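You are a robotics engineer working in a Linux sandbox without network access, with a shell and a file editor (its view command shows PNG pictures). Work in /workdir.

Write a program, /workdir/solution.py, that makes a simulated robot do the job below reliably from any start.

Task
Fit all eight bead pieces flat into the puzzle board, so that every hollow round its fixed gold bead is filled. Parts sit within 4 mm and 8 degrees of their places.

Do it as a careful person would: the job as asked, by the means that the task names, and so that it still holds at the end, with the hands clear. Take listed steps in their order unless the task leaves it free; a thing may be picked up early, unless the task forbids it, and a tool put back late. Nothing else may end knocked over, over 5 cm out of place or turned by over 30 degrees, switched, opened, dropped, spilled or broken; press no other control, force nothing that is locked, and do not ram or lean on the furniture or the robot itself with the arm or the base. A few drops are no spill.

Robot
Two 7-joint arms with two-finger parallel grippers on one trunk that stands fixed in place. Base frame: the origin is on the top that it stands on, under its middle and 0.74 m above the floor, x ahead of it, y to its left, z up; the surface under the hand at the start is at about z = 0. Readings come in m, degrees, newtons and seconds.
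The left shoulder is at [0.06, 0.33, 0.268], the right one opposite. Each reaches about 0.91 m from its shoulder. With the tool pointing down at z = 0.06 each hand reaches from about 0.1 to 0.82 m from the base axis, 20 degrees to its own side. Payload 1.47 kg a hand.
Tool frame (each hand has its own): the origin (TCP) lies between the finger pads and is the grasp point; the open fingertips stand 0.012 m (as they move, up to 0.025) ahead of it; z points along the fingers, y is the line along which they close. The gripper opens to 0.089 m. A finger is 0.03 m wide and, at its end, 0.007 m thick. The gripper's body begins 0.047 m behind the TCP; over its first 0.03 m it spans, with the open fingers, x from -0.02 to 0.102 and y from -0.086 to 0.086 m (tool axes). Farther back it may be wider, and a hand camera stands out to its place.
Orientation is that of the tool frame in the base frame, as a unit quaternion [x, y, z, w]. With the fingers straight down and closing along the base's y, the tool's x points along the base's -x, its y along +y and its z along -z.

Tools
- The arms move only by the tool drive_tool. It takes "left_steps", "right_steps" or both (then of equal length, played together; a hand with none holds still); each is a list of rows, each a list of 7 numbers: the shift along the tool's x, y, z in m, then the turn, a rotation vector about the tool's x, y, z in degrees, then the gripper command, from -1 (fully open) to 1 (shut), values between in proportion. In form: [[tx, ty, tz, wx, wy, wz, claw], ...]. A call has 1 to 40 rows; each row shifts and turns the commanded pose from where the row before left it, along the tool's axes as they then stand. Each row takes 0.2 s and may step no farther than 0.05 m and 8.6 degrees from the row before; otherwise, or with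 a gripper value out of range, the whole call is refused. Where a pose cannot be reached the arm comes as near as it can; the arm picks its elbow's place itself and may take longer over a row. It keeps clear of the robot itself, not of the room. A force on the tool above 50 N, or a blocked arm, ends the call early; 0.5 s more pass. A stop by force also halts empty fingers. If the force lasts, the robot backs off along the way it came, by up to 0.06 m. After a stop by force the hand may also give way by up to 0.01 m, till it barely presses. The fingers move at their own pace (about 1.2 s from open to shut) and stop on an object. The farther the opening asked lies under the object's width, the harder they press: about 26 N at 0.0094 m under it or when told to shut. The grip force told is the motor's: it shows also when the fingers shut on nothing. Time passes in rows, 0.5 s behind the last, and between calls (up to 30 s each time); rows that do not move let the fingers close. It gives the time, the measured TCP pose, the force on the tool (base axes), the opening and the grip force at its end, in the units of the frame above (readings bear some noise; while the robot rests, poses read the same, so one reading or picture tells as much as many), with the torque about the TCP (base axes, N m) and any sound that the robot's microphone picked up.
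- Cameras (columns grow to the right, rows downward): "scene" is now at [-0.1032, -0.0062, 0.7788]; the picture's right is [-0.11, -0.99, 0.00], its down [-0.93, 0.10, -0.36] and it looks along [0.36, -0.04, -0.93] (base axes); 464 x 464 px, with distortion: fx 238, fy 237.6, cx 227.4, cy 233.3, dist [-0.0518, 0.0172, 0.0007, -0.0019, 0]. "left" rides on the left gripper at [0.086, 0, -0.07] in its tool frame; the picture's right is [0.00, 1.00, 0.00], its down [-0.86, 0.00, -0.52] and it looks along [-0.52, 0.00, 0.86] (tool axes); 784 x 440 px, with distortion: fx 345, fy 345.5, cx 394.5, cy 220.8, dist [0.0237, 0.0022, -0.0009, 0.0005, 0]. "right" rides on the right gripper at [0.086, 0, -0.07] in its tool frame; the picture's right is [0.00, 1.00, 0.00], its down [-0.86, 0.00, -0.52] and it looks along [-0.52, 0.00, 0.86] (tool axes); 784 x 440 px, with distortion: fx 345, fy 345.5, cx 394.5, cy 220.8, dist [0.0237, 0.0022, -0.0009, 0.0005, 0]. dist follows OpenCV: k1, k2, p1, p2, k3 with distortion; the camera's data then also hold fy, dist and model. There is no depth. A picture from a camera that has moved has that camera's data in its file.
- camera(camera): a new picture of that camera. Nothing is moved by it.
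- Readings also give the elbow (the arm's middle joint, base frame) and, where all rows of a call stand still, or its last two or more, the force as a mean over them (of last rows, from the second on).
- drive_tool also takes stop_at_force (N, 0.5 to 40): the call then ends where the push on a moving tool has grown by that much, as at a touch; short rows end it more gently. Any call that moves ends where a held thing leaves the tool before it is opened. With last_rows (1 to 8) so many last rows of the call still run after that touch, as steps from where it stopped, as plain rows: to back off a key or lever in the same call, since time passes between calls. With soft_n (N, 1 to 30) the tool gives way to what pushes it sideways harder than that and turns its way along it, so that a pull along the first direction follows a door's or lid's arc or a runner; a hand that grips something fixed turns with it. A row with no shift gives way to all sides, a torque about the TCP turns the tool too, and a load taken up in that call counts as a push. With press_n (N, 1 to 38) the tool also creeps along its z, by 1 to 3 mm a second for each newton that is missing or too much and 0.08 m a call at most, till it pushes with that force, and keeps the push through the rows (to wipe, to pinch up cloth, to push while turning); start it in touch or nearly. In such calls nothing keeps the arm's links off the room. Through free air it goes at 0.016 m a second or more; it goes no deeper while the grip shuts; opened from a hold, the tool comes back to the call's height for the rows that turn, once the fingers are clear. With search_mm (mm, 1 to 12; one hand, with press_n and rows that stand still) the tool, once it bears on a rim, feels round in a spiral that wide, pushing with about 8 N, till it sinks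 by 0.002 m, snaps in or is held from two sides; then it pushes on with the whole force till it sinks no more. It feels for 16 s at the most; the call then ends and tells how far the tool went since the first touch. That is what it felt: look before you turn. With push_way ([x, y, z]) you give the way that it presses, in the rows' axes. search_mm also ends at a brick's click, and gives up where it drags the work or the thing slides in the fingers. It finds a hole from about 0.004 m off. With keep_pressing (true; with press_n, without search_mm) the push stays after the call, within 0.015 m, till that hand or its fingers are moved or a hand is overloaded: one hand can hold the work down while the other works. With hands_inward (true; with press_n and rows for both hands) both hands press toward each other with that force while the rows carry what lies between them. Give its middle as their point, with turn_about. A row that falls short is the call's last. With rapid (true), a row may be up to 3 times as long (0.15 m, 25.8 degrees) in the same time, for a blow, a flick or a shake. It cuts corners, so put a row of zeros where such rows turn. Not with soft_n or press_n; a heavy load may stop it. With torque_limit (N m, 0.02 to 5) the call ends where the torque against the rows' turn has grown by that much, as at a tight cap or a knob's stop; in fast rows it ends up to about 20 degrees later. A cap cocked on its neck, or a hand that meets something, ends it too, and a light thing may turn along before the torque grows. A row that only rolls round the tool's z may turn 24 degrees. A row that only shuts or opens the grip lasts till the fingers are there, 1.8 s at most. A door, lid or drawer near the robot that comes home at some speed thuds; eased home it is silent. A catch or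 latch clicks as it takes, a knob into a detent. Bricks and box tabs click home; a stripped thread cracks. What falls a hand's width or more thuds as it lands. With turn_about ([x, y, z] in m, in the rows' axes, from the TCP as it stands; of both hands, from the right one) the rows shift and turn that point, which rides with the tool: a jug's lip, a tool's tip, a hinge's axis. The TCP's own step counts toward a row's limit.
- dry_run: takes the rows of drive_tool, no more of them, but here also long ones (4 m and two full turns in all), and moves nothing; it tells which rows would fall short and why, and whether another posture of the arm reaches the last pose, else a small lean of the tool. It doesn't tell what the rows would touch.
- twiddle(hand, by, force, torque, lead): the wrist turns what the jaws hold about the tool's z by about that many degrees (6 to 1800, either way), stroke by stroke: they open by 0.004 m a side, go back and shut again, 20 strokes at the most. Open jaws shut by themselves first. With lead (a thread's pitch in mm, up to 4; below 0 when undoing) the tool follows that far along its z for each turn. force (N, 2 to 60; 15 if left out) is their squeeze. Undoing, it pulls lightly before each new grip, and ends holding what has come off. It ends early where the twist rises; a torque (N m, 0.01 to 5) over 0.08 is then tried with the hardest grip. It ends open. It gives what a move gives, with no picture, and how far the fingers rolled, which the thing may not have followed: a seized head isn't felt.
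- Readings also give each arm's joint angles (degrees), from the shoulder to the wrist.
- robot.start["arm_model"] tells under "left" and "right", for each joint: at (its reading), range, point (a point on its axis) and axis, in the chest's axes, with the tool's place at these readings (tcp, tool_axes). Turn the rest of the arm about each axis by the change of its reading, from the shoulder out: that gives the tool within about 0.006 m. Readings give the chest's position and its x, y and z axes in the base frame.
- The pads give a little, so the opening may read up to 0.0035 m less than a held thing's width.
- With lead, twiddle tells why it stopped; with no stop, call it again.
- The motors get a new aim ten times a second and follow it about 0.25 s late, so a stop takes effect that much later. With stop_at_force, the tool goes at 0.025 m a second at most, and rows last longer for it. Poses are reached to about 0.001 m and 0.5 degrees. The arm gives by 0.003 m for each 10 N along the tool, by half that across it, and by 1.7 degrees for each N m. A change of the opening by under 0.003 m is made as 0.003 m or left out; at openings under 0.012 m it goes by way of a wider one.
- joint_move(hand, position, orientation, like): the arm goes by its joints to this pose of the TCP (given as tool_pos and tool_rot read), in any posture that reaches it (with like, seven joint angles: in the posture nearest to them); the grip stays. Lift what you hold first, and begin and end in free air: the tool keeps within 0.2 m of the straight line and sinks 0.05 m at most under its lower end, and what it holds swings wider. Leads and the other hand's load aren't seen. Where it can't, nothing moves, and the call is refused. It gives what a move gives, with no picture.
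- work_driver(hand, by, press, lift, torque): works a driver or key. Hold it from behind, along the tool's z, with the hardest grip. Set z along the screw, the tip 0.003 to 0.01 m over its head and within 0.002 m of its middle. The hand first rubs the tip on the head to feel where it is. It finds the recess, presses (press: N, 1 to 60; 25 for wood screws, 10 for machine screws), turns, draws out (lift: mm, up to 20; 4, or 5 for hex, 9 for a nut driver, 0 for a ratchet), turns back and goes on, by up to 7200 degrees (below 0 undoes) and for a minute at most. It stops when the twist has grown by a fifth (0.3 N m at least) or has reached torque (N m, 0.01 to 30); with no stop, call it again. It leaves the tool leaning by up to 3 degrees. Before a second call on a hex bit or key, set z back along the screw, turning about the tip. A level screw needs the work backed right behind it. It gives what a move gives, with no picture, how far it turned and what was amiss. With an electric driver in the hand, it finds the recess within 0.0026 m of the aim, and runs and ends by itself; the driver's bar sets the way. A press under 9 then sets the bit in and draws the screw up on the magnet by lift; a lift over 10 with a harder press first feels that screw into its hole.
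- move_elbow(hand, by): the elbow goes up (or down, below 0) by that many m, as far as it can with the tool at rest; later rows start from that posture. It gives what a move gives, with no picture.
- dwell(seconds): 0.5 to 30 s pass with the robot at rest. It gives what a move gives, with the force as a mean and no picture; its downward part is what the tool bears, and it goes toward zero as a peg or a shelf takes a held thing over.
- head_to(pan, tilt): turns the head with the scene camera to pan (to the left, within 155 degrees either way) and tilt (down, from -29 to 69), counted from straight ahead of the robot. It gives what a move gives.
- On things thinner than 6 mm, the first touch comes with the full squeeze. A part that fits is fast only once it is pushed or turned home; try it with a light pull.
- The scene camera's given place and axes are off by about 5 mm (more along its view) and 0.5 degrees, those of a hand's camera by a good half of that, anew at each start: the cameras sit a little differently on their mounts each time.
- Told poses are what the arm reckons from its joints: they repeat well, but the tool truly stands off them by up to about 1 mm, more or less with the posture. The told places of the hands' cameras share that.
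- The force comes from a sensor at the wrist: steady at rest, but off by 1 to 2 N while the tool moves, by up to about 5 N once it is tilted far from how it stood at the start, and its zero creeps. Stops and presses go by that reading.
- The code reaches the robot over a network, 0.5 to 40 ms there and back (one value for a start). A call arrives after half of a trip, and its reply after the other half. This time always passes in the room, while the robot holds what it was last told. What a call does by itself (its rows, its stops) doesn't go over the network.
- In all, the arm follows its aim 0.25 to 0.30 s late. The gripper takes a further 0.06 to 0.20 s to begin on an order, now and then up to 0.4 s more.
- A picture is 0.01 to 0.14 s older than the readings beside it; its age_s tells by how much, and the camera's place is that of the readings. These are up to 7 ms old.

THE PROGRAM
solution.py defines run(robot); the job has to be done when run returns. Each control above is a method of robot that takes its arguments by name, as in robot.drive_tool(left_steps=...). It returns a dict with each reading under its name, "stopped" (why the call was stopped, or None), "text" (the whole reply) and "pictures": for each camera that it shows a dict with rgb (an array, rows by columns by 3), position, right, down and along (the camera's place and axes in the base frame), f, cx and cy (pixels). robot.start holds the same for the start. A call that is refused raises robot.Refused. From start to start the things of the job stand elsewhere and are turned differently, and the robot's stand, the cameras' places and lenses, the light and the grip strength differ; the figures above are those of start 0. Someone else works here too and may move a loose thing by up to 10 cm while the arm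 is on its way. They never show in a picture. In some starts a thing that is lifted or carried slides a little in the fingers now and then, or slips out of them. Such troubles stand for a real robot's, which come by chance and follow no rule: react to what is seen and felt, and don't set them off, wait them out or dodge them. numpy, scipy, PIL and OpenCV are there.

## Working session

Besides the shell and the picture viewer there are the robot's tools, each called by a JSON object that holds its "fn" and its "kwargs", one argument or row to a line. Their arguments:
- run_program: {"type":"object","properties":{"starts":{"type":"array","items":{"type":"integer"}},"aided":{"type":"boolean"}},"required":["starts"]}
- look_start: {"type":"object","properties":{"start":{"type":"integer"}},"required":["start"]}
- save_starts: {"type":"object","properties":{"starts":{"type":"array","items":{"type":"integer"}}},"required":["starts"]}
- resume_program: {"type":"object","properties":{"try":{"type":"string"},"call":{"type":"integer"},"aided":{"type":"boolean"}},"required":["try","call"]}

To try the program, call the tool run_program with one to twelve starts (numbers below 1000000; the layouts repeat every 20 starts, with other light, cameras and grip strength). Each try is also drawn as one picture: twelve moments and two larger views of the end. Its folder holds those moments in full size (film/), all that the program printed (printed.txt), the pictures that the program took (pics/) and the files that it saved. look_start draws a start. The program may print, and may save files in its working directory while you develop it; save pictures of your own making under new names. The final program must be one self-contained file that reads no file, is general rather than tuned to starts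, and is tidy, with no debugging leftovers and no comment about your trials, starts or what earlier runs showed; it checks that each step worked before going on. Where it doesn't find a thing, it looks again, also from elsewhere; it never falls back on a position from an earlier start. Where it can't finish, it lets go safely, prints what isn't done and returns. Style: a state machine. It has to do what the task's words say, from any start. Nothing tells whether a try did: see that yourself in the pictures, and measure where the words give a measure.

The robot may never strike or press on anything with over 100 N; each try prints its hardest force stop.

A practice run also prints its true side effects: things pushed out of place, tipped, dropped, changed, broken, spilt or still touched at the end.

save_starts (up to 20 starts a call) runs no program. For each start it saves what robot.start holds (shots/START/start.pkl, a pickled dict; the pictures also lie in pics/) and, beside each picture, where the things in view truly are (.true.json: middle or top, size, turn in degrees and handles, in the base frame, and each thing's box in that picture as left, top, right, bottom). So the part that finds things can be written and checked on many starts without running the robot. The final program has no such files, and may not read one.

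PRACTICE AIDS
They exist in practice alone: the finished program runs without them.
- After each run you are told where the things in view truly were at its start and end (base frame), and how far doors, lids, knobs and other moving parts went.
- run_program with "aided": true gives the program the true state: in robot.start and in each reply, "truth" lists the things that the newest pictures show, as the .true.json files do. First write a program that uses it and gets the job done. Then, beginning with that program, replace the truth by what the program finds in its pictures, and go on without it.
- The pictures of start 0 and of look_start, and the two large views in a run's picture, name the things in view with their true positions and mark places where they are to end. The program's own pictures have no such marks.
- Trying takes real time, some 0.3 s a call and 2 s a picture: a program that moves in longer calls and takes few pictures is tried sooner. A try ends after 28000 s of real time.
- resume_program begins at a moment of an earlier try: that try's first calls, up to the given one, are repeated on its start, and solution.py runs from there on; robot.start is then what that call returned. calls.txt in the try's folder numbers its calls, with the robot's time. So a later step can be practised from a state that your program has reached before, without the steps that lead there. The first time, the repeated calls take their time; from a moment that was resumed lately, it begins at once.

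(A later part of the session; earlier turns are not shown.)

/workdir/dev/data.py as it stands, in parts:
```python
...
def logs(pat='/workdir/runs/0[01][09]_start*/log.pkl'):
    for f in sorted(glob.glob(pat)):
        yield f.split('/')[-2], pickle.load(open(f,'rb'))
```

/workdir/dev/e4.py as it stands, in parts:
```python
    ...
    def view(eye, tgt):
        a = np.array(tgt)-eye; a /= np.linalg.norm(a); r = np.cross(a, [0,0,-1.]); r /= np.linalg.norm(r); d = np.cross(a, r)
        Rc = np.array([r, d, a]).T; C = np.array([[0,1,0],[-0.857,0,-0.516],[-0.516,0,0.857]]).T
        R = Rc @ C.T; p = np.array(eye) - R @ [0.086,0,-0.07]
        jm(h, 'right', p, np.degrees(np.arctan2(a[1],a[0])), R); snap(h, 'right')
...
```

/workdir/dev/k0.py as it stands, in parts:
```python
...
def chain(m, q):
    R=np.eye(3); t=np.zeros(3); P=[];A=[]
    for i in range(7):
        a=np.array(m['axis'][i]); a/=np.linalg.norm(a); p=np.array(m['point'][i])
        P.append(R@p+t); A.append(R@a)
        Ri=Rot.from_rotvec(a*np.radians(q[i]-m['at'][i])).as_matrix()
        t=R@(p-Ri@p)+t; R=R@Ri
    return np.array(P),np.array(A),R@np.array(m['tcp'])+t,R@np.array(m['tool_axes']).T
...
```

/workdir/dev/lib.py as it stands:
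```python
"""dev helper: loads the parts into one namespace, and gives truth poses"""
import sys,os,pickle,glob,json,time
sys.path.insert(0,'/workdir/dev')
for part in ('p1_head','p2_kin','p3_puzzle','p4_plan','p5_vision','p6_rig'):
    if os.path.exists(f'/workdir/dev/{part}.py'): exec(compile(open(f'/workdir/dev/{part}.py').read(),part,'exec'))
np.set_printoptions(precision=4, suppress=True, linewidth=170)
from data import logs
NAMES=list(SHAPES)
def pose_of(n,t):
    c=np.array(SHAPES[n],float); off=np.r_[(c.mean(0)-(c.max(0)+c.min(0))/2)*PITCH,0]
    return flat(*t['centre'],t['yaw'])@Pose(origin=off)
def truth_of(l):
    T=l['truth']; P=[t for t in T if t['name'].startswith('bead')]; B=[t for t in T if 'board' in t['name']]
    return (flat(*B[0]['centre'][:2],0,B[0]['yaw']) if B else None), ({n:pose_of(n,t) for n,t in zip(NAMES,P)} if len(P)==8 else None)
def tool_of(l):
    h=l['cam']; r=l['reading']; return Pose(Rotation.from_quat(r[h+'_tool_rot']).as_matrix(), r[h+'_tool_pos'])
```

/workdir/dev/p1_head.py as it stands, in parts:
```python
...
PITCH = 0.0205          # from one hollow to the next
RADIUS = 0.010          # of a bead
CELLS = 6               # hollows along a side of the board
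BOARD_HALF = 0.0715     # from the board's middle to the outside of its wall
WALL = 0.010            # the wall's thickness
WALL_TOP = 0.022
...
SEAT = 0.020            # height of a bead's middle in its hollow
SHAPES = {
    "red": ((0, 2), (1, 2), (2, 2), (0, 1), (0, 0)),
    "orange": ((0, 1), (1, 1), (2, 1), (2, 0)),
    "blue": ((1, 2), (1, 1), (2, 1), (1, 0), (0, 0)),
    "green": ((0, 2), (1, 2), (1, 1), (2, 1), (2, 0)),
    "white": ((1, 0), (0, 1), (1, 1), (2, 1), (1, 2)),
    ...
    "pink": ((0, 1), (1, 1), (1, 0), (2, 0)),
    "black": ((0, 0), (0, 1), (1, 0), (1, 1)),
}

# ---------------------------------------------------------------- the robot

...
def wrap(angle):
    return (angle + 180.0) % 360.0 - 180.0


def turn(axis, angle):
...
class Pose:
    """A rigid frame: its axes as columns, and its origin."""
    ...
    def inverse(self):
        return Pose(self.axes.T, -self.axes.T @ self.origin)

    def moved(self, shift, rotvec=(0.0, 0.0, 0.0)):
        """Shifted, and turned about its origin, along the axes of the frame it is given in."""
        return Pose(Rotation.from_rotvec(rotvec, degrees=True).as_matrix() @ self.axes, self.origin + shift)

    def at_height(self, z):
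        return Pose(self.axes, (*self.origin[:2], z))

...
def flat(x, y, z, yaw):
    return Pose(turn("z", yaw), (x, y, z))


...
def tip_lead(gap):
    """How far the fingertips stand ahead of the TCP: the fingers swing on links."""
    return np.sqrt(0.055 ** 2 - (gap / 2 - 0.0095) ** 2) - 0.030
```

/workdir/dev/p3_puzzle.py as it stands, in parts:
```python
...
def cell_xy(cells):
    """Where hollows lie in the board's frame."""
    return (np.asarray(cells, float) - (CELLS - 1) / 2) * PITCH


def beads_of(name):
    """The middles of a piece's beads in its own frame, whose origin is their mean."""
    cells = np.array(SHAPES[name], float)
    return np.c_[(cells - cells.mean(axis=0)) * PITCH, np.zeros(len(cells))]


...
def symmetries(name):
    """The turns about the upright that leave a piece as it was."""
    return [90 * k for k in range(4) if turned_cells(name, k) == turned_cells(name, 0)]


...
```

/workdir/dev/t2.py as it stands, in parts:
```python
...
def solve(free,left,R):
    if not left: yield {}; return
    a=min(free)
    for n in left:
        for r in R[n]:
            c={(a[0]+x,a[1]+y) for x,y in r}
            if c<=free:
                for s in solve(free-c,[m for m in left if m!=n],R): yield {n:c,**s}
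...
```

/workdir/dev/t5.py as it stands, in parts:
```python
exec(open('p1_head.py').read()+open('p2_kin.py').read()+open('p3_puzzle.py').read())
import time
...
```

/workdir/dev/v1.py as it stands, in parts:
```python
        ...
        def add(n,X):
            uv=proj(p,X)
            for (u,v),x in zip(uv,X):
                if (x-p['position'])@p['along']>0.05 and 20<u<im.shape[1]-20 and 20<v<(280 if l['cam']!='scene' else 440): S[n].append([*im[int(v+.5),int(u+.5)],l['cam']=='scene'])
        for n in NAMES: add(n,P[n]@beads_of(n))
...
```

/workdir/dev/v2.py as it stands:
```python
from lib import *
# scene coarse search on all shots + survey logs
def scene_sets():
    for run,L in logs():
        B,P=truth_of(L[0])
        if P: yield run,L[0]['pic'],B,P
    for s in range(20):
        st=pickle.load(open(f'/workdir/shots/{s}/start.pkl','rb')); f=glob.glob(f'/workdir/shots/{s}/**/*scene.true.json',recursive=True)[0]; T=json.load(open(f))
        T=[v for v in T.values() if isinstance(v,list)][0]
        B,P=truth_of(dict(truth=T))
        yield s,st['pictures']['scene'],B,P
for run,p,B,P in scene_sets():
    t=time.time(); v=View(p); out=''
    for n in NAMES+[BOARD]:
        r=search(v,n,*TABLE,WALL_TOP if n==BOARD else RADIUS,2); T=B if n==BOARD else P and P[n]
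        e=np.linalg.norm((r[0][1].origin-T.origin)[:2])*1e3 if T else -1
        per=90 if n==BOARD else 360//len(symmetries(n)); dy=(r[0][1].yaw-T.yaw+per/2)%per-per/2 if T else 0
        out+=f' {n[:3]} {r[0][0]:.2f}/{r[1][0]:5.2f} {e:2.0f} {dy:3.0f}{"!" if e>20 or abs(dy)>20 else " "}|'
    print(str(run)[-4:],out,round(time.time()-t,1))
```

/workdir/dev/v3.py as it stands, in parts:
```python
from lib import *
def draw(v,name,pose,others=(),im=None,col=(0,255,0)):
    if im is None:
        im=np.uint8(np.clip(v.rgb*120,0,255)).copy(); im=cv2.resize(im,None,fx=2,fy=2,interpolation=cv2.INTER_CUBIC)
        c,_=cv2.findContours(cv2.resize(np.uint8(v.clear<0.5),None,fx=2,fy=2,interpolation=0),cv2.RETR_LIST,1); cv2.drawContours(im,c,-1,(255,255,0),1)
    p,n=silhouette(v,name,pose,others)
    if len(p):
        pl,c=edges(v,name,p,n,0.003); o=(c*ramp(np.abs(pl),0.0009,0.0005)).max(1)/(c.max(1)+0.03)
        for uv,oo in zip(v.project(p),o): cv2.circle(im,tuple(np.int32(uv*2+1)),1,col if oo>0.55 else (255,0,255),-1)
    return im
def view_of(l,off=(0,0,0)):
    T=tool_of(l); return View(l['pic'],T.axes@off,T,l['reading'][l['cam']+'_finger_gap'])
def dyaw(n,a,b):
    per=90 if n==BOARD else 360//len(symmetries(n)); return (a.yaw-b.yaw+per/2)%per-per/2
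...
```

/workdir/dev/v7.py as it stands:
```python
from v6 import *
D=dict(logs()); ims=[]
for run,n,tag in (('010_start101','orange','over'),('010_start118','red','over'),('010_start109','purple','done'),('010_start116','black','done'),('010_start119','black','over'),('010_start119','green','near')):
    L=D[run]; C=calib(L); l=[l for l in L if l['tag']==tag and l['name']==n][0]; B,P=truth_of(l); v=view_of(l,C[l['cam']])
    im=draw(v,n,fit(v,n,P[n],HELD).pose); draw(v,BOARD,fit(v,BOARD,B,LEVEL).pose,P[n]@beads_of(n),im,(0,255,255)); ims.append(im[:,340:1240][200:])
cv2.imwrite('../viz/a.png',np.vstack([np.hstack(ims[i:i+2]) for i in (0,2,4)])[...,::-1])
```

```bash
cd /workdir/dev; cat > p5_vision.py <<'EOF'
# ---------------------------------------------------------------- seeing

BOARD = "board"
# Hue, its spread, and the saturations between which a colour begins to count, once the table is made grey.
COLOURS = {"red": (-2, 9, 0.3, 0.6), "orange": (20, 8, 0.4, 0.65), "green": (103, 25, 0.3, 0.55),
           "blue": (222, 18, 0.3, 0.55), "purple": (268, 20, 0.25, 0.5), "pink": (336, 12, 0.25, 0.5),
           "gold": (42, 14, 0.65, 0.85), BOARD: (33, 12, 0.12, 0.27)}
TABLE = (np.array([-0.06, -0.58]), np.array([0.74, 0.58]))      # the corners of the ground that is searched
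GRID = 0.002
NO_BEADS = np.zeros((0, 3))
SURE, LIKELY = 0.75, 0.6        # shares of an outline that lie on edges

# How far a fit may stray from its first guess: in x, y, z and in turns about them.
LYING = (0.02, 0.02, 0.0002, 0.01, 0.01, 20)
LEVEL = (0.02, 0.02, 0.02, 0.01, 0.01, 20)
FREE = (0.02, 0.02, 0.02, 30, 30, 30)
HELD = (0.003, 0.003, 0.001, 3, 3, 3)
SEATED = (0.0004, 0.0004, 0.0002, 0.3, 0.3, 0.8)


def ramp(value, low, high):
    return np.clip((value - low) / (high - low), 0, 1)


def likeness(name, rgb):
    """How much these colours, in units of the table's grey, look like the thing: from 0 to 1."""
    hsv = cv2.cvtColor(np.float32(rgb).reshape(1, -1, 3), cv2.COLOR_RGB2HSV)[0]
    hue, saturation, value = hsv.T.reshape(3, *rgb.shape[:-1])
    if name == "black":
        return ramp(value, 0.65, 0.4) * ramp(saturation * value, 0.2, 0.1)
    if name == "white":
        return ramp(value, 0.15, 0.3) * ramp(saturation, 0.3, 0.15)
    middle, spread, low, high = COLOURS[name]
    return ramp(np.abs(wrap(hue - middle)), 1.4 * spread, 0.7 * spread) * ramp(saturation, low, high)


def ground(low, high, z, step):
    x, y = (np.arange(a, b, step) for a, b in zip(low, high))
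    return np.stack(np.meshgrid(x, y, [z], indexing="ij"), axis=-1)[:, :, 0]


def around(pose, reach):
    return pose.origin[:2] - reach, pose.origin[:2] + reach


class View:
    """A picture in units of the table's grey, with the camera that took it."""

    def __init__(self, picture, offset=(0.0, 0.0, 0.0), tool=None, gap=None):
        self.camera = Pose(np.transpose([picture[axis] for axis in ("right", "down", "along")]),
                           np.add(picture["position"], offset))
        self.focus, self.middle = np.array([picture["f"], picture["fy"]]), np.array([picture["cx"], picture["cy"]])
        self.distortion = picture["dist"]
        self.rgb = np.float32(picture["rgb"]) + 1
        self.clear = np.pad(np.ones(np.subtract(self.rgb.shape[:2], 6), np.float32), 3)
        if tool is not None:
            self.rgb = cv2.GaussianBlur(self.rgb, (0, 0), 0.9)
            self.mask_fingers(tool, gap)
        points = ground((0.02, -0.5), (0.66, 0.5), 0.0, 0.008)
        colours = self.sample(self.rgb, points)[self.sees(points)]
        colours = colours[np.ptp(colours, axis=1) < 0.25 * colours.max(axis=1)]
        self.rgb /= np.median(colours if len(colours) > 20 else self.rgb.reshape(-1, 3), axis=0)

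    def mask_fingers(self, tool, gap):
        sections = ((0.0, 0.0155, 0.0075), (0.018, 0.0155, 0.010), (0.018, 0.0155, 0.016), (0.036, 0.0155, 0.017),
                    (0.036, 0.012, 0.019), (0.05, 0.012, 0.031), (0.09, 0.012, 0.055))
        for side, pair in itertools.product((-1, 1), zip(sections, sections[1:])):
            corners = [(x, side * (gap / 2 + y), tip_lead(gap) - back)
                       for back, half_width, thickness in pair for x in (-half_width, half_width) for y in (0, thickness)]
            cv2.fillConvexPoly(self.clear, cv2.convexHull(np.int32(self.project(tool @ corners))), 0.0)

    def project(self, points):
        local = self.camera.inverse() @ points
        x, y = np.moveaxis(np.clip(local[..., :2] / np.maximum(local[..., 2:], 1e-3), -2, 2), -1, 0)
        k1, k2, p1, p2, k3 = self.distortion
        r2 = np.minimum(x * x + y * y, 3.0)
        radial = 1 + r2 * (k1 + r2 * (k2 + r2 * k3))
        bent = np.stack([x * radial + 2 * p1 * x * y + p2 * (r2 + 2 * x * x),
                         y * radial + 2 * p2 * x * y + p1 * (r2 + 2 * y * y)], axis=-1)
        return bent * self.focus + self.middle

    def sample(self, image, points):
        """The image's values where these points, an array of rows by columns by 3, appear."""
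        return cv2.remap(image, np.float32(self.project(points)), None, cv2.INTER_LINEAR,
                         borderMode=cv2.BORDER_REPLICATE)

    def sees(self, points):
        return self.sample(self.clear, points) > 0.99

    def rays(self, points):
        """The unit directions from the camera to these points, and how far they are."""
        reach = np.linalg.norm(points - self.camera.origin, axis=-1, keepdims=True)
        return (points - self.camera.origin) / reach, reach


def stencil(name):
    """Points of a thing's own frame that show its colour, and points round it that do not."""
    if name == BOARD:
        return [np.array([turn("z", 90 * k) @ (along, out, 0) for k in range(4) for along in (-0.06, -0.02, 0.02, 0.06)])
                for out in (BOARD_HALF - WALL / 2, BOARD_HALF + 0.016)]
    cells = set(SHAPES[name])
    beside = {(x + dx, y + dy) for x, y in cells for dx, dy in ((1, 0), (0, 1), (-1, 0), (0, -1))} - cells
    return beads_of(name), np.c_[(sorted(beside) - np.mean(SHAPES[name], axis=0)) * PITCH, np.zeros(len(beside))]


def search(view, name, corners, z, count=1):
    """The likeliest level poses of a thing at height z between two corners, each with a score of up to 1."""
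    inside, outside = stencil(name)
    margin = int(np.linalg.norm(outside, axis=1).max() / GRID) + 2
    points = ground(corners[0] - margin * GRID, corners[1] + margin * GRID, z, GRID)
    rgb, seen = view.sample(view.rgb, points), view.sees(points)
    table = cv2.medianBlur(np.uint8(np.clip(100 * np.where(seen, rgb.mean(axis=2), 1.0), 1, 255)), 45) / 100
    shade = rgb.mean(axis=2) / table
    like = likeness(name, rgb / table[..., None]) * (ramp(shade, 1.05, 1.3) if name == "white" else 1)
    bare = likeness("white", rgb) * ramp(rgb.mean(axis=2), 1.6, 1.3)
    like, unlike = (cv2.GaussianBlur(np.float32(np.where(seen, image, 0.2)), (0, 0), 0.003 / GRID)
                    for image in (like, np.maximum(like, 0.35 * (1 - bare))))
    rows, columns = np.subtract(like.shape, 2 * margin)

    def at(image, offsets):
        return np.array([image[i:i + rows, j:j + columns] for i, j in margin + np.int32(np.round(offsets[:, :2] / GRID))])

    yaws = range(0, 90, 3) if name == BOARD else range(0, 360 // len(symmetries(name)), 6)
    turns = [turn("z", yaw) @ turn("x", side) for side in ((0, 180) if name in HANDED else (0,)) for yaw in yaws]
    best, which = np.full((rows, columns), -1.0), np.zeros((rows, columns), int)
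    for k, axes in enumerate(turns):
        within, without = at(like, inside @ axes.T), at(unlike, outside @ axes.T)
        score = (3 * (within.mean(axis=0) - without.mean(axis=0)) + within.min(axis=0) - without.max(axis=0)) / 4
        which[score > best] = k
        best = np.maximum(best, score)
    found = []
    for _ in range(count):
        i, j = np.unravel_index(best.argmax(), best.shape)
        found.append((best[i, j], Pose(turns[which[i, j]], points[i + margin, j + margin])))
        best[max(i - 20, 0):i + 21, max(j - 20, 0):j + 21] = -1
    return found


def covered(view, points, beads, margin, behind=False):
    """For each point and bead, whether the bead hides the point or, if asked, stands behind it."""
    rays, reach = view.rays(points)
    along = rays @ (beads - view.camera.origin).T
    across = np.sum((beads - view.camera.origin) ** 2, axis=1) - along ** 2
    return (across < (RADIUS + margin) ** 2) & (behind | (along < reach))


def board_outline(view, pose):
    points, normals = [], []
    for quarter in range(4):
        side = pose @ flat(0, 0, 0, 90 * quarter)
        shows_face = (side.inverse() @ view.camera.origin)[1] > BOARD_HALF
        line = side @ [(along, BOARD_HALF, 0.0 if shows_face else WALL_TOP) for along in np.linspace(-0.068, 0.068, 35)]
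        across = np.cross(side.axes[:, 0], view.rays(line)[0])
        points.append(line)
        normals.append(across / np.linalg.norm(across, axis=1, keepdims=True))
    return np.vstack(points), np.vstack(normals)


def beads_outline(view, beads):
    rays, reach = view.rays(beads)
    first = np.cross(rays, view.camera.axes[:, 1])
    first /= np.linalg.norm(first, axis=1, keepdims=True)
    angles, slant = np.radians(np.arange(0, 360, 9))[:, None, None], RADIUS / reach
    normals = (np.cos(angles) * first + np.sin(angles) * np.cross(rays, first)) * np.sqrt(1 - slant ** 2) - slant * rays
    points, normals = (beads + RADIUS * normals).reshape(-1, 3), normals.reshape(-1, 3)
    alone = covered(view, points, beads, 0.0012, behind=True).sum(axis=1) == 1
    return points[alone], normals[alone]


def silhouette(view, name, pose, others):
    """Points of a thing's outline that neither the fingers nor other beads hide, with their outward normals."""
    points, normals = board_outline(view, pose) if name == BOARD else beads_outline(view, pose @ beads_of(name))
    keep = view.sees(points[:, None] + normals[:, None] * np.array([[-0.001], [0.001]])).all(axis=1)
    keep &= ~covered(view, points, others, 0.001).any(axis=1)
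    return points[keep], normals[keep]


def edges(view, name, points, normals, window):
    """Places along each normal at which the thing's edge may show, and the contrast there; 0 where there is none."""
    rays, reach = view.rays(points)
    pixel = reach.mean() / view.focus[0]
    steps = np.arange(-int(2 * window / pixel) - 8, int(2 * window / pixel) + 9) * pixel / 2
    lines = points[:, None] + normals[:, None] * steps[:, None]
    rgb = sum(view.sample(view.rgb, lines + aside * np.cross(normals, rays)[:, None]) for aside in (-7e-4, 0, 7e-4)) / 3
    inner, outer = rgb[:, 4:-8], rgb[:, 8:-4]
    if name == BOARD:
        change = 3 * np.maximum((inner - outer) @ (1, 0, -1), 0)
        fitting = likeness(name, rgb[:, :-12]) * (1 - likeness(name, rgb[:, 12:]))
    else:
        change = np.linalg.norm(inner - outer, axis=2)
        fitting = 0.15 + 0.85 * likeness(name, rgb[:, :-12])
    contrast = (fitting * change / (0.15 + (inner + outer).mean(axis=2) / 2))[:, 1:-1]
    before, middle, after = change[:, :-2], change[:, 1:-1], change[:, 2:]
    peaks = (after - before) / np.maximum(4 * middle - 2 * before - 2 * after, 1e-6)
    return steps[7:-7] + np.clip(peaks, -0.5, 0.5) * pixel / 2, contrast * ((middle >= before) & (middle > after))


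def support(view, name, pose, others):
    """The share of a thing's visible outline that lies on plain edges; of the board, along its worse axis."""
    points, normals = silhouette(view, name, pose, others)
    if len(points) < 12:
        return 0.0
    places, contrast = edges(view, name, points, normals, 0.003)
    on_outline = (contrast * ramp(np.abs(places), 0.0009, 0.0005)).max(axis=1)
    shown = ramp(on_outline / (contrast.max(axis=1) + 0.03), 0.4, 0.7)
    if name != BOARD:
        return shown.mean()
    along_x = np.abs(normals @ pose.axes[:, 0]) < 0.01
    return min(shown[part].sum() / max(part.sum(), 8) for part in (along_x, ~along_x))


@dataclass
class Fit:
    pose: Pose
    support: float


def fit(view, name, guess, slack, others=NO_BEADS):
    """Move a thing's outline onto the edges in the picture."""
    pose, stiffness = guess, (0.001 / np.r_[slack, 0.0003]) ** 2
    for window in (0.005, 0.004, 0.003, 0.002, 0.001, 0.001):
        points, normals = silhouette(view, name, pose, others)
        if len(points) < 12:
            return Fit(guess, 0.0)
        places, contrast = edges(view, name, points, normals, window)
        plain = contrast / (contrast + 0.15)
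        chosen = np.arange(len(points)), np.argmax(plain * np.exp(-(places / (1.3 * window)) ** 2), axis=1)
        # The seventh unknown is how far the blur makes the whole outline seem to swell.
        slopes = np.c_[normals, np.radians(np.cross(points - pose.origin, normals)), np.ones(len(points))]
        strayed = np.r_[pose.origin - guess.origin,
                        Rotation.from_matrix(pose.axes @ guess.axes.T).as_rotvec(degrees=True), 0]
        step = np.zeros(7)
        for scale in window * np.array([2, 1, 0.5, 0.3, 0.3]):
            weighted = slopes.T * plain[chosen] / (1 + ((places[chosen] - slopes @ step) / scale) ** 2) ** 2
            step = np.linalg.solve(weighted @ slopes + np.diag(stiffness), weighted @ places[chosen] - stiffness * strayed)
        pose = pose.moved(step[:3], step[3:6])
    return Fit(pose, support(view, name, pose, others))


def best_fit(view, name, guesses, slack, others=NO_BEADS):
    """The best of the fits that begin at these guesses; the first that is sure ends the trial."""
    best = None
    for guess in guesses:
        found = fit(view, name, guess, slack, others)
        best = found if best is None or found.support > best.support else best
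        if best.support > SURE:
            break
    return best


def scattered(guess, shift, tilt, yaw, count=100):
    changes = np.random.default_rng(0).uniform(-1, 1, (count, 6)) * (shift, shift, shift / 2, tilt, tilt, yaw)
    return [guess] + [guess.moved(change[:3], change[3:]) for change in changes]


def find_board(view, corners):
    """The board's pose, but for quarter turns, or None."""
    score, guess = search(view, BOARD, corners, WALL_TOP)[0]
    found = best_fit(view, BOARD, scattered(guess.at_height(0), 0.015, 0, 6, 40), LEVEL) if score > 0.1 else None
    return found.pose if found and found.support > LIKELY else None


def find_gold(view, board):
    """The hollow in which the gold bead plainly shows, or None."""
    cells = list(itertools.product(range(CELLS), repeat=2))
    middles = board @ np.c_[cell_xy(cells), np.full(len(cells), SEAT)]
    patch = ground((-0.005, -0.005), (0.0051, 0.0051), 0.0, 0.0025).reshape(-1, 3) @ view.camera.axes.T
    points = middles[:, None] + patch
    scores = (likeness("gold", view.sample(view.rgb, points)) * view.sees(points)).mean(axis=1)
    second, first = np.sort(scores)[-2:]
    return cells[scores.argmax()] if first > 0.25 and first > 2 * second else None


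def find_lying(view, name, corners):
    """The pose of a piece that lies level at about the table's height, or None."""
    for score, guess in search(view, name, corners, RADIUS, 2):
        if score > 0.35:
            found = best_fit(view, name, scattered(guess, 0.007, 0, 45 if name == "black" else 15), LEVEL)
            if found.support > SURE:
                return found.pose
    return None


def find_anyhow(view, name, corners, others):
    """The pose of a piece that may rest aslant on the board or on other pieces, or None."""
    guesses = [guess for z in (0.015, 0.025, 0.035) for score, guess in search(view, name, corners, z, 2) if score > 0.05]
    if not guesses:
        return None
    trials = itertools.chain(*zip(*(scattered(guess, 0.008, 25, 25, 60) for guess in guesses)))
    found = best_fit(view, name, trials, FREE, others)
    return found.pose if found.support > LIKELY else None


EOF
python - <<'EOF'
s=open('p1_head.py').read()
s=s.replace('''    "black": ((0, 0), (0, 1), (1, 0), (1, 1)),
}
''','''    "black": ((0, 0), (0, 1), (1, 0), (1, 1)),
}
HANDED = ("orange", "blue", "pink")     # the shapes that differ from their mirror images
''')
open('p1_head.py','w').write(s)
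for f in ('v2.py',):
    s=open(f).read().replace("search(v,n,*TABLE,","search(v,n,TABLE,"); open(f,'w').write(s)
s=open('v3.py').read().replace("others=()","others=NO_BEADS"); open('v3.py','w').write(s)
EOF
cat > v6.py <<'EOF'
from v3 import *
def calib(L):
    E={}
    for l in L:
        if l['tag'] not in('high','low'): continue
        B,P=truth_of(l); n=l['name']
        if not P: continue
        v=view_of(l); T=tool_of(l)
        f=find_lying(v,n,around(P[n],0.13))
        if f is None: print('   NOT FOUND',n,l['tag']); continue
        assert f.axes[2,2]>0
        E.setdefault(l['cam'],[]).append(T.axes.T@(f.origin-P[n].origin))
    return {h:-np.median(e,axis=0) for h,e in E.items()}
if __name__=='__main__':
  R={}
  for run,L in logs():
    if len(L)<10: continue
    C=calib(L); placed=[]
    for l in L:
        if l['tag'] not in('over','near','done','lifted'): continue
        B,P=truth_of(l); n=l['name']
        if not P or B is None: continue
        v=view_of(l,C[l['cam']]); T=tool_of(l); c=B.origin[:2]
        others=np.vstack([B@np.r_[cell_xy((2,4)),SEAT]]+[P[m]@beads_of(m) for m in placed])
        if l['tag']!='lifted':
            f=fit(v,BOARD,B.moved((.002,-.002,0),(0,0,1)),LYING,P[n]@beads_of(n)); e=T.axes.T@(f.pose.origin-B.origin)*1e3; Bf=f.pose
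            R.setdefault('board '+l['tag'],[]).append([*e,dyaw(BOARD,f.pose,B),0,f.support])
            if f.support<0.75: print('    ',run,n,l['tag'],'board',np.round(R['board '+l['tag']][-1],2))
        f=fit(v,n,P[n],HELD if l['tag']!='done' else SEATED,others if l['tag']=='done' else NO_BEADS); e=T.axes.T@(f.pose.origin-P[n].origin)*1e3
        R.setdefault('piece '+l['tag'],[]).append([*e,dyaw(n,f.pose,P[n]),f.pose.tilt,f.support])
        if f.support<0.7 or f.pose.tilt>3: print('    ',run,n,l['tag'],np.round(R['piece '+l['tag']][-1],2))
        if l['tag']=='done':
            placed.append(n); g=find_gold(v,Bf)
            if g!=(2,4): print('    ',run,n,'gold',g)
  for k,a in sorted(R.items()):
        a=np.array(a); print(' ',k.ljust(13),len(a),'mean',np.round(a.mean(0),1),'std',np.round(a.std(0),1),'max',np.round(np.abs(a).max(0)[:5],1),'minsup',np.round(a[:,5:].min(0),2))
EOF
time python v6.py; python v2.py; python v7.py
```

```text
     009_start8 red over board [-0.29 -0.19  0.06 -0.15  0.    0.72]
     009_start8 red done board [0.18 0.82 0.05 0.01 0.   0.66]
     009_start8 green done [ 0.03  0.64  0.02 -0.21  0.03  0.61]
     009_start8 white near board [ 0.14 -1.21  0.06 -0.13  0.    0.57]
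     009_start8 white done board [-0.32 -0.79  0.06 -0.04  0.    0.64]
     010_start101 black done [-0.11 -0.1  -0.02 -0.07  0.    0.67]
     010_start101 blue over board [ 0.18 -0.92  0.01 -0.7   0.    0.59]
     010_start101 blue done board [0.39 0.31 0.04 0.06 0.   0.72]
     010_start101 purple over board [-0.52  1.46  0.03  0.73  0.    0.67]
     010_start101 purple done board [-0.1   1.44  0.04  0.75  0.    0.55]
     010_start101 purple done [ 0.13  0.23  0.02 -0.02  0.    0.44]
     010_start101 pink done [ 0.33 -0.12  0.06 -0.19  0.03  0.69]
     010_start101 orange done [ 0.14 -0.19  0.03  0.    0.    0.44]
     010_start104 blue done [-0.44  0.   -0.09  0.03  0.02  0.69]
     010_start104 purple over board [-1.05 -0.59  0.03 -0.32  0.    0.7 ]
     010_start104 purple done [-0.15 -0.2  -0.02  0.05  0.    0.54]
     010_start106 black done board [-1.97  0.89  0.02  0.9   0.    0.68]
     010_start106 black done [-0.33 -0.01 -0.05  0.04  0.01  0.56]
     010_start106 blue over board [-0.07  0.15  0.    0.97  0.    0.58]
     010_start106 blue near board [-1.05 -0.22 -0.01  0.92  0.    0.65]
     010_start106 blue done board [-0.24  1.09 -0.01  0.93  0.    0.67]
     010_start106 purple over board [ 0.53 -0.55 -0.1   0.96  0.    0.37]
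     010_start106 purple done [-0.21 -0.22 -0.05 -0.04  0.02  0.45]
     010_start106 pink over board [-2.7   0.2  -0.06  0.97  0.    0.74]
     010_start106 pink done [-0.33  0.08 -0.06 -0.05  0.01  0.65]
     010_start106 red near board [-0.67  0.75 -0.05  0.39  0.    0.5 ]
     010_start106 red done [-0.19  0.29 -0.04  0.2   0.02  0.39]
     010_start106 green done [-0.18  0.64 -0.04 -0.03  0.    0.4 ]
     010_start106 white over board [-0.38  0.76  0.04  0.46  0.    0.73]
     010_start106 white near board [-0.61  0.45  0.06  0.42  0.    0.6 ]
     010_start106 white done board [-0.44  0.67  0.04  0.52  0.    0.59]
     010_start109 black done [ 0.07 -0.07  0.02  0.01  0.02  0.52]
     010_start109 blue over board [ 1.21  0.27 -0.02 -0.43  0.    0.38]
     010_start109 blue done [-0.15  0.33 -0.02  0.13  0.    0.69]
     010_start109 purple done [-0.07  0.18 -0.02 -0.    0.01  0.68]
     010_start109 red done [-0.2   0.15 -0.03 -0.17  0.    0.69]
     010_start109 orange over board [ 0.14 -0.45  0.01 -0.53  0.    0.73]
     010_start109 orange done board [ 0.07 -0.51  0.01 -0.45  0.    0.65]
     010_start109 green over board [-0.99  0.06  0.01 -0.45  0.    0.71]
     010_start109 green done board [-1.01  0.04 -0.   -0.45  0.    0.57]
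     010_start116 black done [-0.3  -0.   -0.05  0.    0.    0.59]
     010_start116 purple done board [ 0.14 -0.42  0.01 -0.39  0.    0.64]
     010_start116 green over board [ 1.03 -0.93 -0.02 -0.15  0.    0.62]
     010_start118 black done [-0.18  0.01 -0.04  0.    0.01  0.5 ]
     010_start118 blue over board [-1.28 -0.2  -0.01  0.38  0.    0.59]
     010_start118 blue near board [-1.27 -0.75 -0.    0.35  0.    0.67]
     010_start118 blue done board [-0.71  0.74 -0.01  0.22  0.    0.71]
     010_start118 blue done [-0.36  0.06 -0.06  0.07  0.    0.47]
     010_start118 purple over board [ 1.05  0.23 -0.05  0.5   0.    0.54]
     010_start118 purple near board [-0.65  0.29 -0.03  1.13  0.    0.57]
     010_start119 black done [-0.17 -0.01 -0.02 -0.03  0.01  0.7 ]
     010_start119 blue over board [-0.1   0.2  -0.08 -0.52  0.    0.7 ]
     010_start119 blue near board [-0.38 -0.28 -0.04 -1.21  0.    0.51]
     010_start119 blue done board [ 0.27  0.19 -0.09 -0.01  0.    0.7 ]
     010_start119 purple over board [-0.86 -1.43 -0.03 -0.16  0.    0.65]
     010_start119 purple near board [-1.49 -2.33  0.   -0.06  0.    0.72]
     010_start119 purple done board [-1.12  0.38 -0.03 -0.07  0.    0.62]
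     010_start119 purple done [-0.1   0.05 -0.02 -0.04  0.    0.54]
     010_start119 red near board [-0.02  0.04  0.    0.2   0.    0.62]
     010_start119 green done [-0.37 -0.05 -0.07 -0.02  0.02  0.6 ]
     010_start119 white near board [-0.29 -0.08  0.03  0.36  0.    0.71]
  board done    63 mean [ 0.4 -0.   0.   0.1  0.   0.9] std [0.9 0.7 0.  0.4 0.  0.1] max [2.7 1.8 0.1 0.9 0. ] minsup [0.55]
  board near    63 mean [ 0.1 -0.1  0.   0.1  0.   0.9] std [1.  0.8 0.  0.5 0.  0.1] max [2.9 2.3 0.1 1.7 0. ] minsup [0.5]
  board over    63 mean [ 0.3 -0.1 -0.   0.1  0.   0.9] std [0.9 0.7 0.  0.5 0.  0.2] max [2.7 2.  0.1 1.  0. ] minsup [0.37]
  piece done    63 mean [-0.1  0.  -0.  -0.   0.   0.7] std [0.2 0.3 0.  0.1 0.  0.2] max [0.5 0.9 0.1 0.4 0. ] minsup [0.39]
  piece lifted  63 mean [-0.4  0.2 -0.3  0.1  0.8  1. ] std [0.6 0.6 0.2 0.5 0.4 0. ] max [1.7 2.4 0.7 1.2 2.3] minsup [0.85]
  piece near    63 mean [-0.6  0.1 -0.2  0.   0.7  0.9] std [0.9 0.7 0.2 0.5 0.4 0.1] max [3.4 1.6 0.6 1.4 2.2] minsup [0.71]
  piece over    63 mean [-0.5  0.1 -0.2  0.1  0.8  0.9] std [0.9 0.7 0.2 0.5 0.5 0.1] max [2.9 1.6 0.6 1.6 2.5] minsup [0.77]
art8  red 0.96/ 0.20  7   3 | ora 0.98/ 0.46  7  -2 | blu 0.98/ 0.14  6   3 | gre 0.97/ 0.42  8  -0 | whi 0.92/ 0.55  9  -5 | pur 0.98/ 0.00  7   2 | pin 0.98/ 0.07  7  -4 | bla 0.99/ 0.06  5  -4 | boa 0.94/ 0.05  7  -2 | 2.8
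t101  red 0.96/ 0.19  6  -2 | ora 0.97/ 0.64  5   3 | blu 0.98/ 0.04  7  -2 | gre 0.97/ 0.53  5   5 | whi 0.99/ 0.44  4   2 | pur 0.98/ 0.04  7   1 | pin 0.98/ 0.08  5   3 | bla 0.97/ 0.19  5  14 | boa 0.99/ 0.04  4  -1 | 3.2
t104  red 0.96/ 0.21  8   2 | ora 0.89/ 0.73  7  -5 | blu 0.97/ 0.05 10  -0 | gre 0.97/ 0.55  9   1 | whi 0.97/ 0.50  7  -2 | pur 0.96/ 0.00 15  -1 | pin 0.97/ 0.09  9   3 | bla 0.98/ 0.26  9   2 | boa 0.98/ 0.04 16  -1 | 3.2
t106  red 0.98/ 0.21 10  -3 | ora 0.97/ 0.42  9   3 | blu 0.98/ 0.07 12  -1 | gre 0.96/ 0.42 11   4 | whi 0.96/ 0.47 13   3 | pur 0.98/ 0.00 11   7 | pin 0.97/ 0.04 12   1 | bla 0.98/ 0.10 10   6 | boa 0.99/ 0.14 10   2 | 3.0
t109  red 0.91/ 0.13  6  -2 | ora 0.90/ 0.41  7   1 | blu 0.96/ 0.06  5   3 | gre 0.90/ 0.40  5   6 | whi 0.98/ 0.59  6   2 | pur 0.94/ 0.00  6  -3 | pin 0.95/ 0.03  4   0 | bla 0.95/ 0.07 10   1 | boa 0.95/ 0.07  4   1 | 2.9
t116  red 0.95/ 0.15  4   0 | ora 0.86/ 0.37  2  -3 | blu 0.98/ 0.09  5  -2 | gre 0.97/ 0.41  3  -1 | whi 0.92/ 0.44  3  -2 | pur 0.95/ 0.05  3   6 | pin 0.97/ 0.07  4   3 | bla 0.98/ 0.09  2  -3 | boa 0.89/ 0.04  7  -3 | 2.8
t118  red 0.97/ 0.19  1   0 | ora 0.91/ 0.70  3   1 | blu 0.90/ 0.03  5   1 | gre 0.87/ 0.53  5   3 | whi 0.95/ 0.52 10   4 | pur 0.94/ 0.01  3   4 | pin 0.96/ 0.06  2   1 | bla 0.97/ 0.29  4  -1 | boa 0.99/ 0.03  2   0 | 2.7
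t119  red 0.99/ 0.20  2   0 | ora 0.96/ 0.66  8   2 | blu 0.97/ 0.07  2  -3 | gre 0.99/ 0.55  2   0 | whi 0.98/ 0.51  4   1 | pur 0.98/ 0.05  3  -2 | pin 0.99/ 0.12  3   2 | bla 0.95/ 0.30  9   6 | boa 0.97/ 0.03  8   0 | 2.7
0  red 0.97/ 0.29  6   2 | ora 0.97/ 0.12 13   2 | blu 0.99/ 0.42  8  -1 | gre 0.97/ 0.43  8  -3 | whi 0.93/ 0.63 15   1 | pur 0.99/ 0.66  7   1 | pin 0.99/ 0.08  5   0 | bla 0.94/ 0.71  6  -2 | boa 0.98/ 0.06  6  -2 | 2.7
1  red 0.97/ 0.19  6  -2 | ora 0.97/ 0.15  5   3 | blu 0.98/ 0.06  7  -2 | gre 0.98/ 0.09  6   4 | whi 0.99/ 0.50  5   2 | pur 0.99/ 0.03  5   1 | pin 0.98/ 0.08  5   3 | bla 0.95/ 0.49  8   2 | boa 0.99/ 0.11  8  -1 | 2.8
2  red 0.95/ 0.16  5  -1 | ora 0.88/ 0.41  6  -1 | blu 0.98/ 0.07  2   2 | gre 0.96/ 0.41  6   3 | whi 0.93/ 0.42  7   3 | pur 0.93/ 0.00  1  -4 | pin 0.94/ 0.03  4   2 | bla 0.99/ 0.56  3   6 | boa 0.99/ 0.05  5   0 | 2.1
3  red 0.93/ 0.15  7   4 | ora 0.82/ 0.38  8   8 | blu 0.97/ 0.07  8   0 | gre 0.93/ 0.41  5  -1 | whi 0.96/ 0.51 12   3 | pur 0.90/ 0.00 12  -4 | pin 0.91/ 0.01  9  -3 | bla 0.97/ 0.45  8   4 | boa 0.94/ 0.05  2   1 | 3.4
4  red 0.92/ 0.15  2   2 | ora 0.76/ 0.32  2   1 | blu 0.94/ 0.04  3  -0 | gre 0.96/ 0.05  2   1 | whi 0.96/ 0.43  1  -2 | pur 0.86/ 0.00  7  -1 | pin 0.94/ 0.03  2   3 | bla 0.98/ 0.61  0   2 | boa 0.98/ 0.05  9  -1 | 3.1
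5  red 0.93/ 0.15 -1   0 | ora 0.92/ 0.12 -1   0 | blu 0.98/ 0.07 -1   0 | gre 0.89/ 0.12 -1   0 | whi 0.42/ 0.42 -1   0 | pur 0.96/ 0.02 -1   0 | pin 0.96/ 0.09 -1   0 | bla 0.95/ 0.66 -1   0 | boa 0.97/ 0.24  2  -2 | 3.2
6  red 0.97/ 0.20  8  -3 | ora 0.94/ 0.43  4  -3 | blu 0.97/ 0.05  7  -1 | gre 0.94/ 0.42  6   4 | whi 0.91/ 0.46  6  -3 | pur 0.92/ 0.01  7  -5 | pin 0.94/ 0.01  7   1 | bla 0.98/ 0.58  6  -6 | boa 0.86/ 0.05 13   2 | 3.0
7  red 0.99/ 0.22 -1   0 | ora 0.97/ 0.44 -1   0 | blu 0.99/ 0.14 -1   0 | gre 0.97/ 0.45 -1   0 | whi 0.89/ 0.41 -1   0 | pur 0.97/ 0.04 -1   0 | pin 0.99/ 0.10 -1   0 | bla 0.66/ 0.47 -1   0 | boa 0.88/ 0.06  9   0 | 2.7
8  red 0.96/ 0.20  7   3 | ora 0.98/ 0.47  7  -2 | blu 0.98/ 0.13  6   3 | gre 0.98/ 0.43  8  -0 | whi 0.92/ 0.45  9   1 | pur 0.98/ 0.00  7   2 | pin 0.98/ 0.07  7  -4 | bla 0.99/ 0.58  5  -4 | boa 0.93/ 0.08  9  -2 | 3.5
9  red 0.96/ 0.17  6  -2 | ora 0.96/ 0.44  4   1 | blu 0.98/ 0.07  4   3 | gre 0.97/ 0.42  6   0 | whi 0.96/ 0.41  2   2 | pur 0.96/ 0.01  7   3 | pin 0.98/ 0.07  6   0 | bla 0.97/ 0.59  6   1 | boa 0.88/ 0.06  6  -2 | 3.7
10  red 0.96/ 0.20 -1   0 | ora 0.88/ 0.38 -1   0 | blu 0.00/ 0.00 -1   0 | gre 0.95/ 0.38 -1   0 | whi 0.96/ 0.55 -1   0 | pur 0.88/ 0.00 -1   0 | pin 0.94/ 0.03 -1   0 | bla 0.98/ 0.25 -1   0 | boa 0.68/ 0.06 12  -2 | 3.6
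11  red 0.98/ 0.21  8  -2 | ora 0.90/ 0.41  8   0 | blu 0.98/ 0.08  3  -2 | gre 0.97/ 0.42  7   2 | whi 0.91/ 0.59  7   1 | pur 0.98/ 0.02  5  -5 | pin 0.95/ 0.01  5  -1 | bla 0.99/ 0.61  7   0 | boa 0.81/ 0.04 10  -2 | 2.4
12  red 0.97/ 0.20  7   2 | ora 0.95/ 0.42  5  -4 | blu 0.97/ 0.07  7   3 | gre 0.97/ 0.41  4   2 | whi 0.93/ 0.48  7   3 | pur 0.98/ 0.07 10   6 | pin 0.97/ 0.06  8   3 | bla 0.96/ 0.67  5  -1 | boa 0.89/ 0.08  5  -1 | 3.2
13  red 0.97/ 0.20 14   4 | ora 0.99/ 0.80 10  -1 | blu 0.98/ 0.06 14   0 | gre 0.97/ 0.23 14  -1 | whi 0.99/ 0.45  9  -2 | pur 0.99/ 0.00 12  -0 | pin 0.99/ 0.11 12   0 | bla 0.97/ 0.46 10  -3 | boa 0.98/ 0.04 10   0 | 3.0
14  red 0.97/ 0.21 10   2 | ora 0.98/ 0.15 10  -1 | blu 0.97/ 0.13 10   4 | gre 0.96/ 0.11 11   1 | whi 0.95/ 0.47 10   6 | pur 0.98/ 0.03  8  -3 | pin 0.49/ 0.03 20  87!| bla 0.92/ 0.29 12  -5 | boa 0.98/ 0.25  9   2 | 3.0
15  red 0.94/ 0.18  9  -1 | ora 0.75/ 0.43 11  -0 | blu 0.87/ 0.01 12  -3 | gre 0.94/ 0.41 12   1 | whi 0.97/ 0.51 16   2 | pur 0.95/ 0.04  8   6 | pin 0.92/ 0.02  9  -2 | bla 0.98/ 0.54 11   4 | boa 0.97/ 0.07  9  -1 | 3.0
16  red 0.94/ 0.14 13   0 | ora 0.87/ 0.44 12  -3 | blu 0.98/ 0.07 12  -2 | gre 0.97/ 0.44 13  -1 | whi 0.95/ 0.45 12  -2 | pur 0.95/ 0.03 13  -6 | pin 0.98/ 0.06 12   3 | bla 0.99/ 0.58 11  -3 | boa 0.91/ 0.12 17  -3 | 2.1
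17  red 0.96/ 0.20 14   0 | ora 0.96/ 0.42 11   1 | blu 0.97/ 0.05 10  -2 | gre 0.97/ 0.41 14  -3 | whi 0.92/ 0.55  9   1 | pur 0.97/ 0.09 10  -5 | pin 0.97/ 0.08 12  -2 | bla 0.98/ 0.56 18  -5 | boa 0.90/ 0.09 15  -1 | 3.3
18  red 0.97/ 0.18  6   0 | ora 0.96/ 0.20  9   1 | blu 0.96/ 0.06  6   1 | gre 0.96/ 0.05  9   3 | whi 0.96/ 0.50 14   4 | pur 0.97/ 0.07  8  -8 | pin 0.98/ 0.08  4   1 | bla 0.99/ 0.49  6  -1 | boa 0.99/ 0.08  4   0 | 3.4
19  red 0.90/ 0.15 16   0 | ora 0.82/ 0.69 19   2 | blu 0.88/ 0.01 15  -3 | gre 0.95/ 0.11 14   0 | whi 0.96/ 0.53 16   1 | pur 0.91/ 0.02 16  -2 | pin 0.92/ 0.07 16   2 | bla 0.97/ 0.62 17   6 | boa 0.93/ 0.05 18   0 | 2.5
real	0m20.860s
user	0m17.661s
sys	0m0.976s
```

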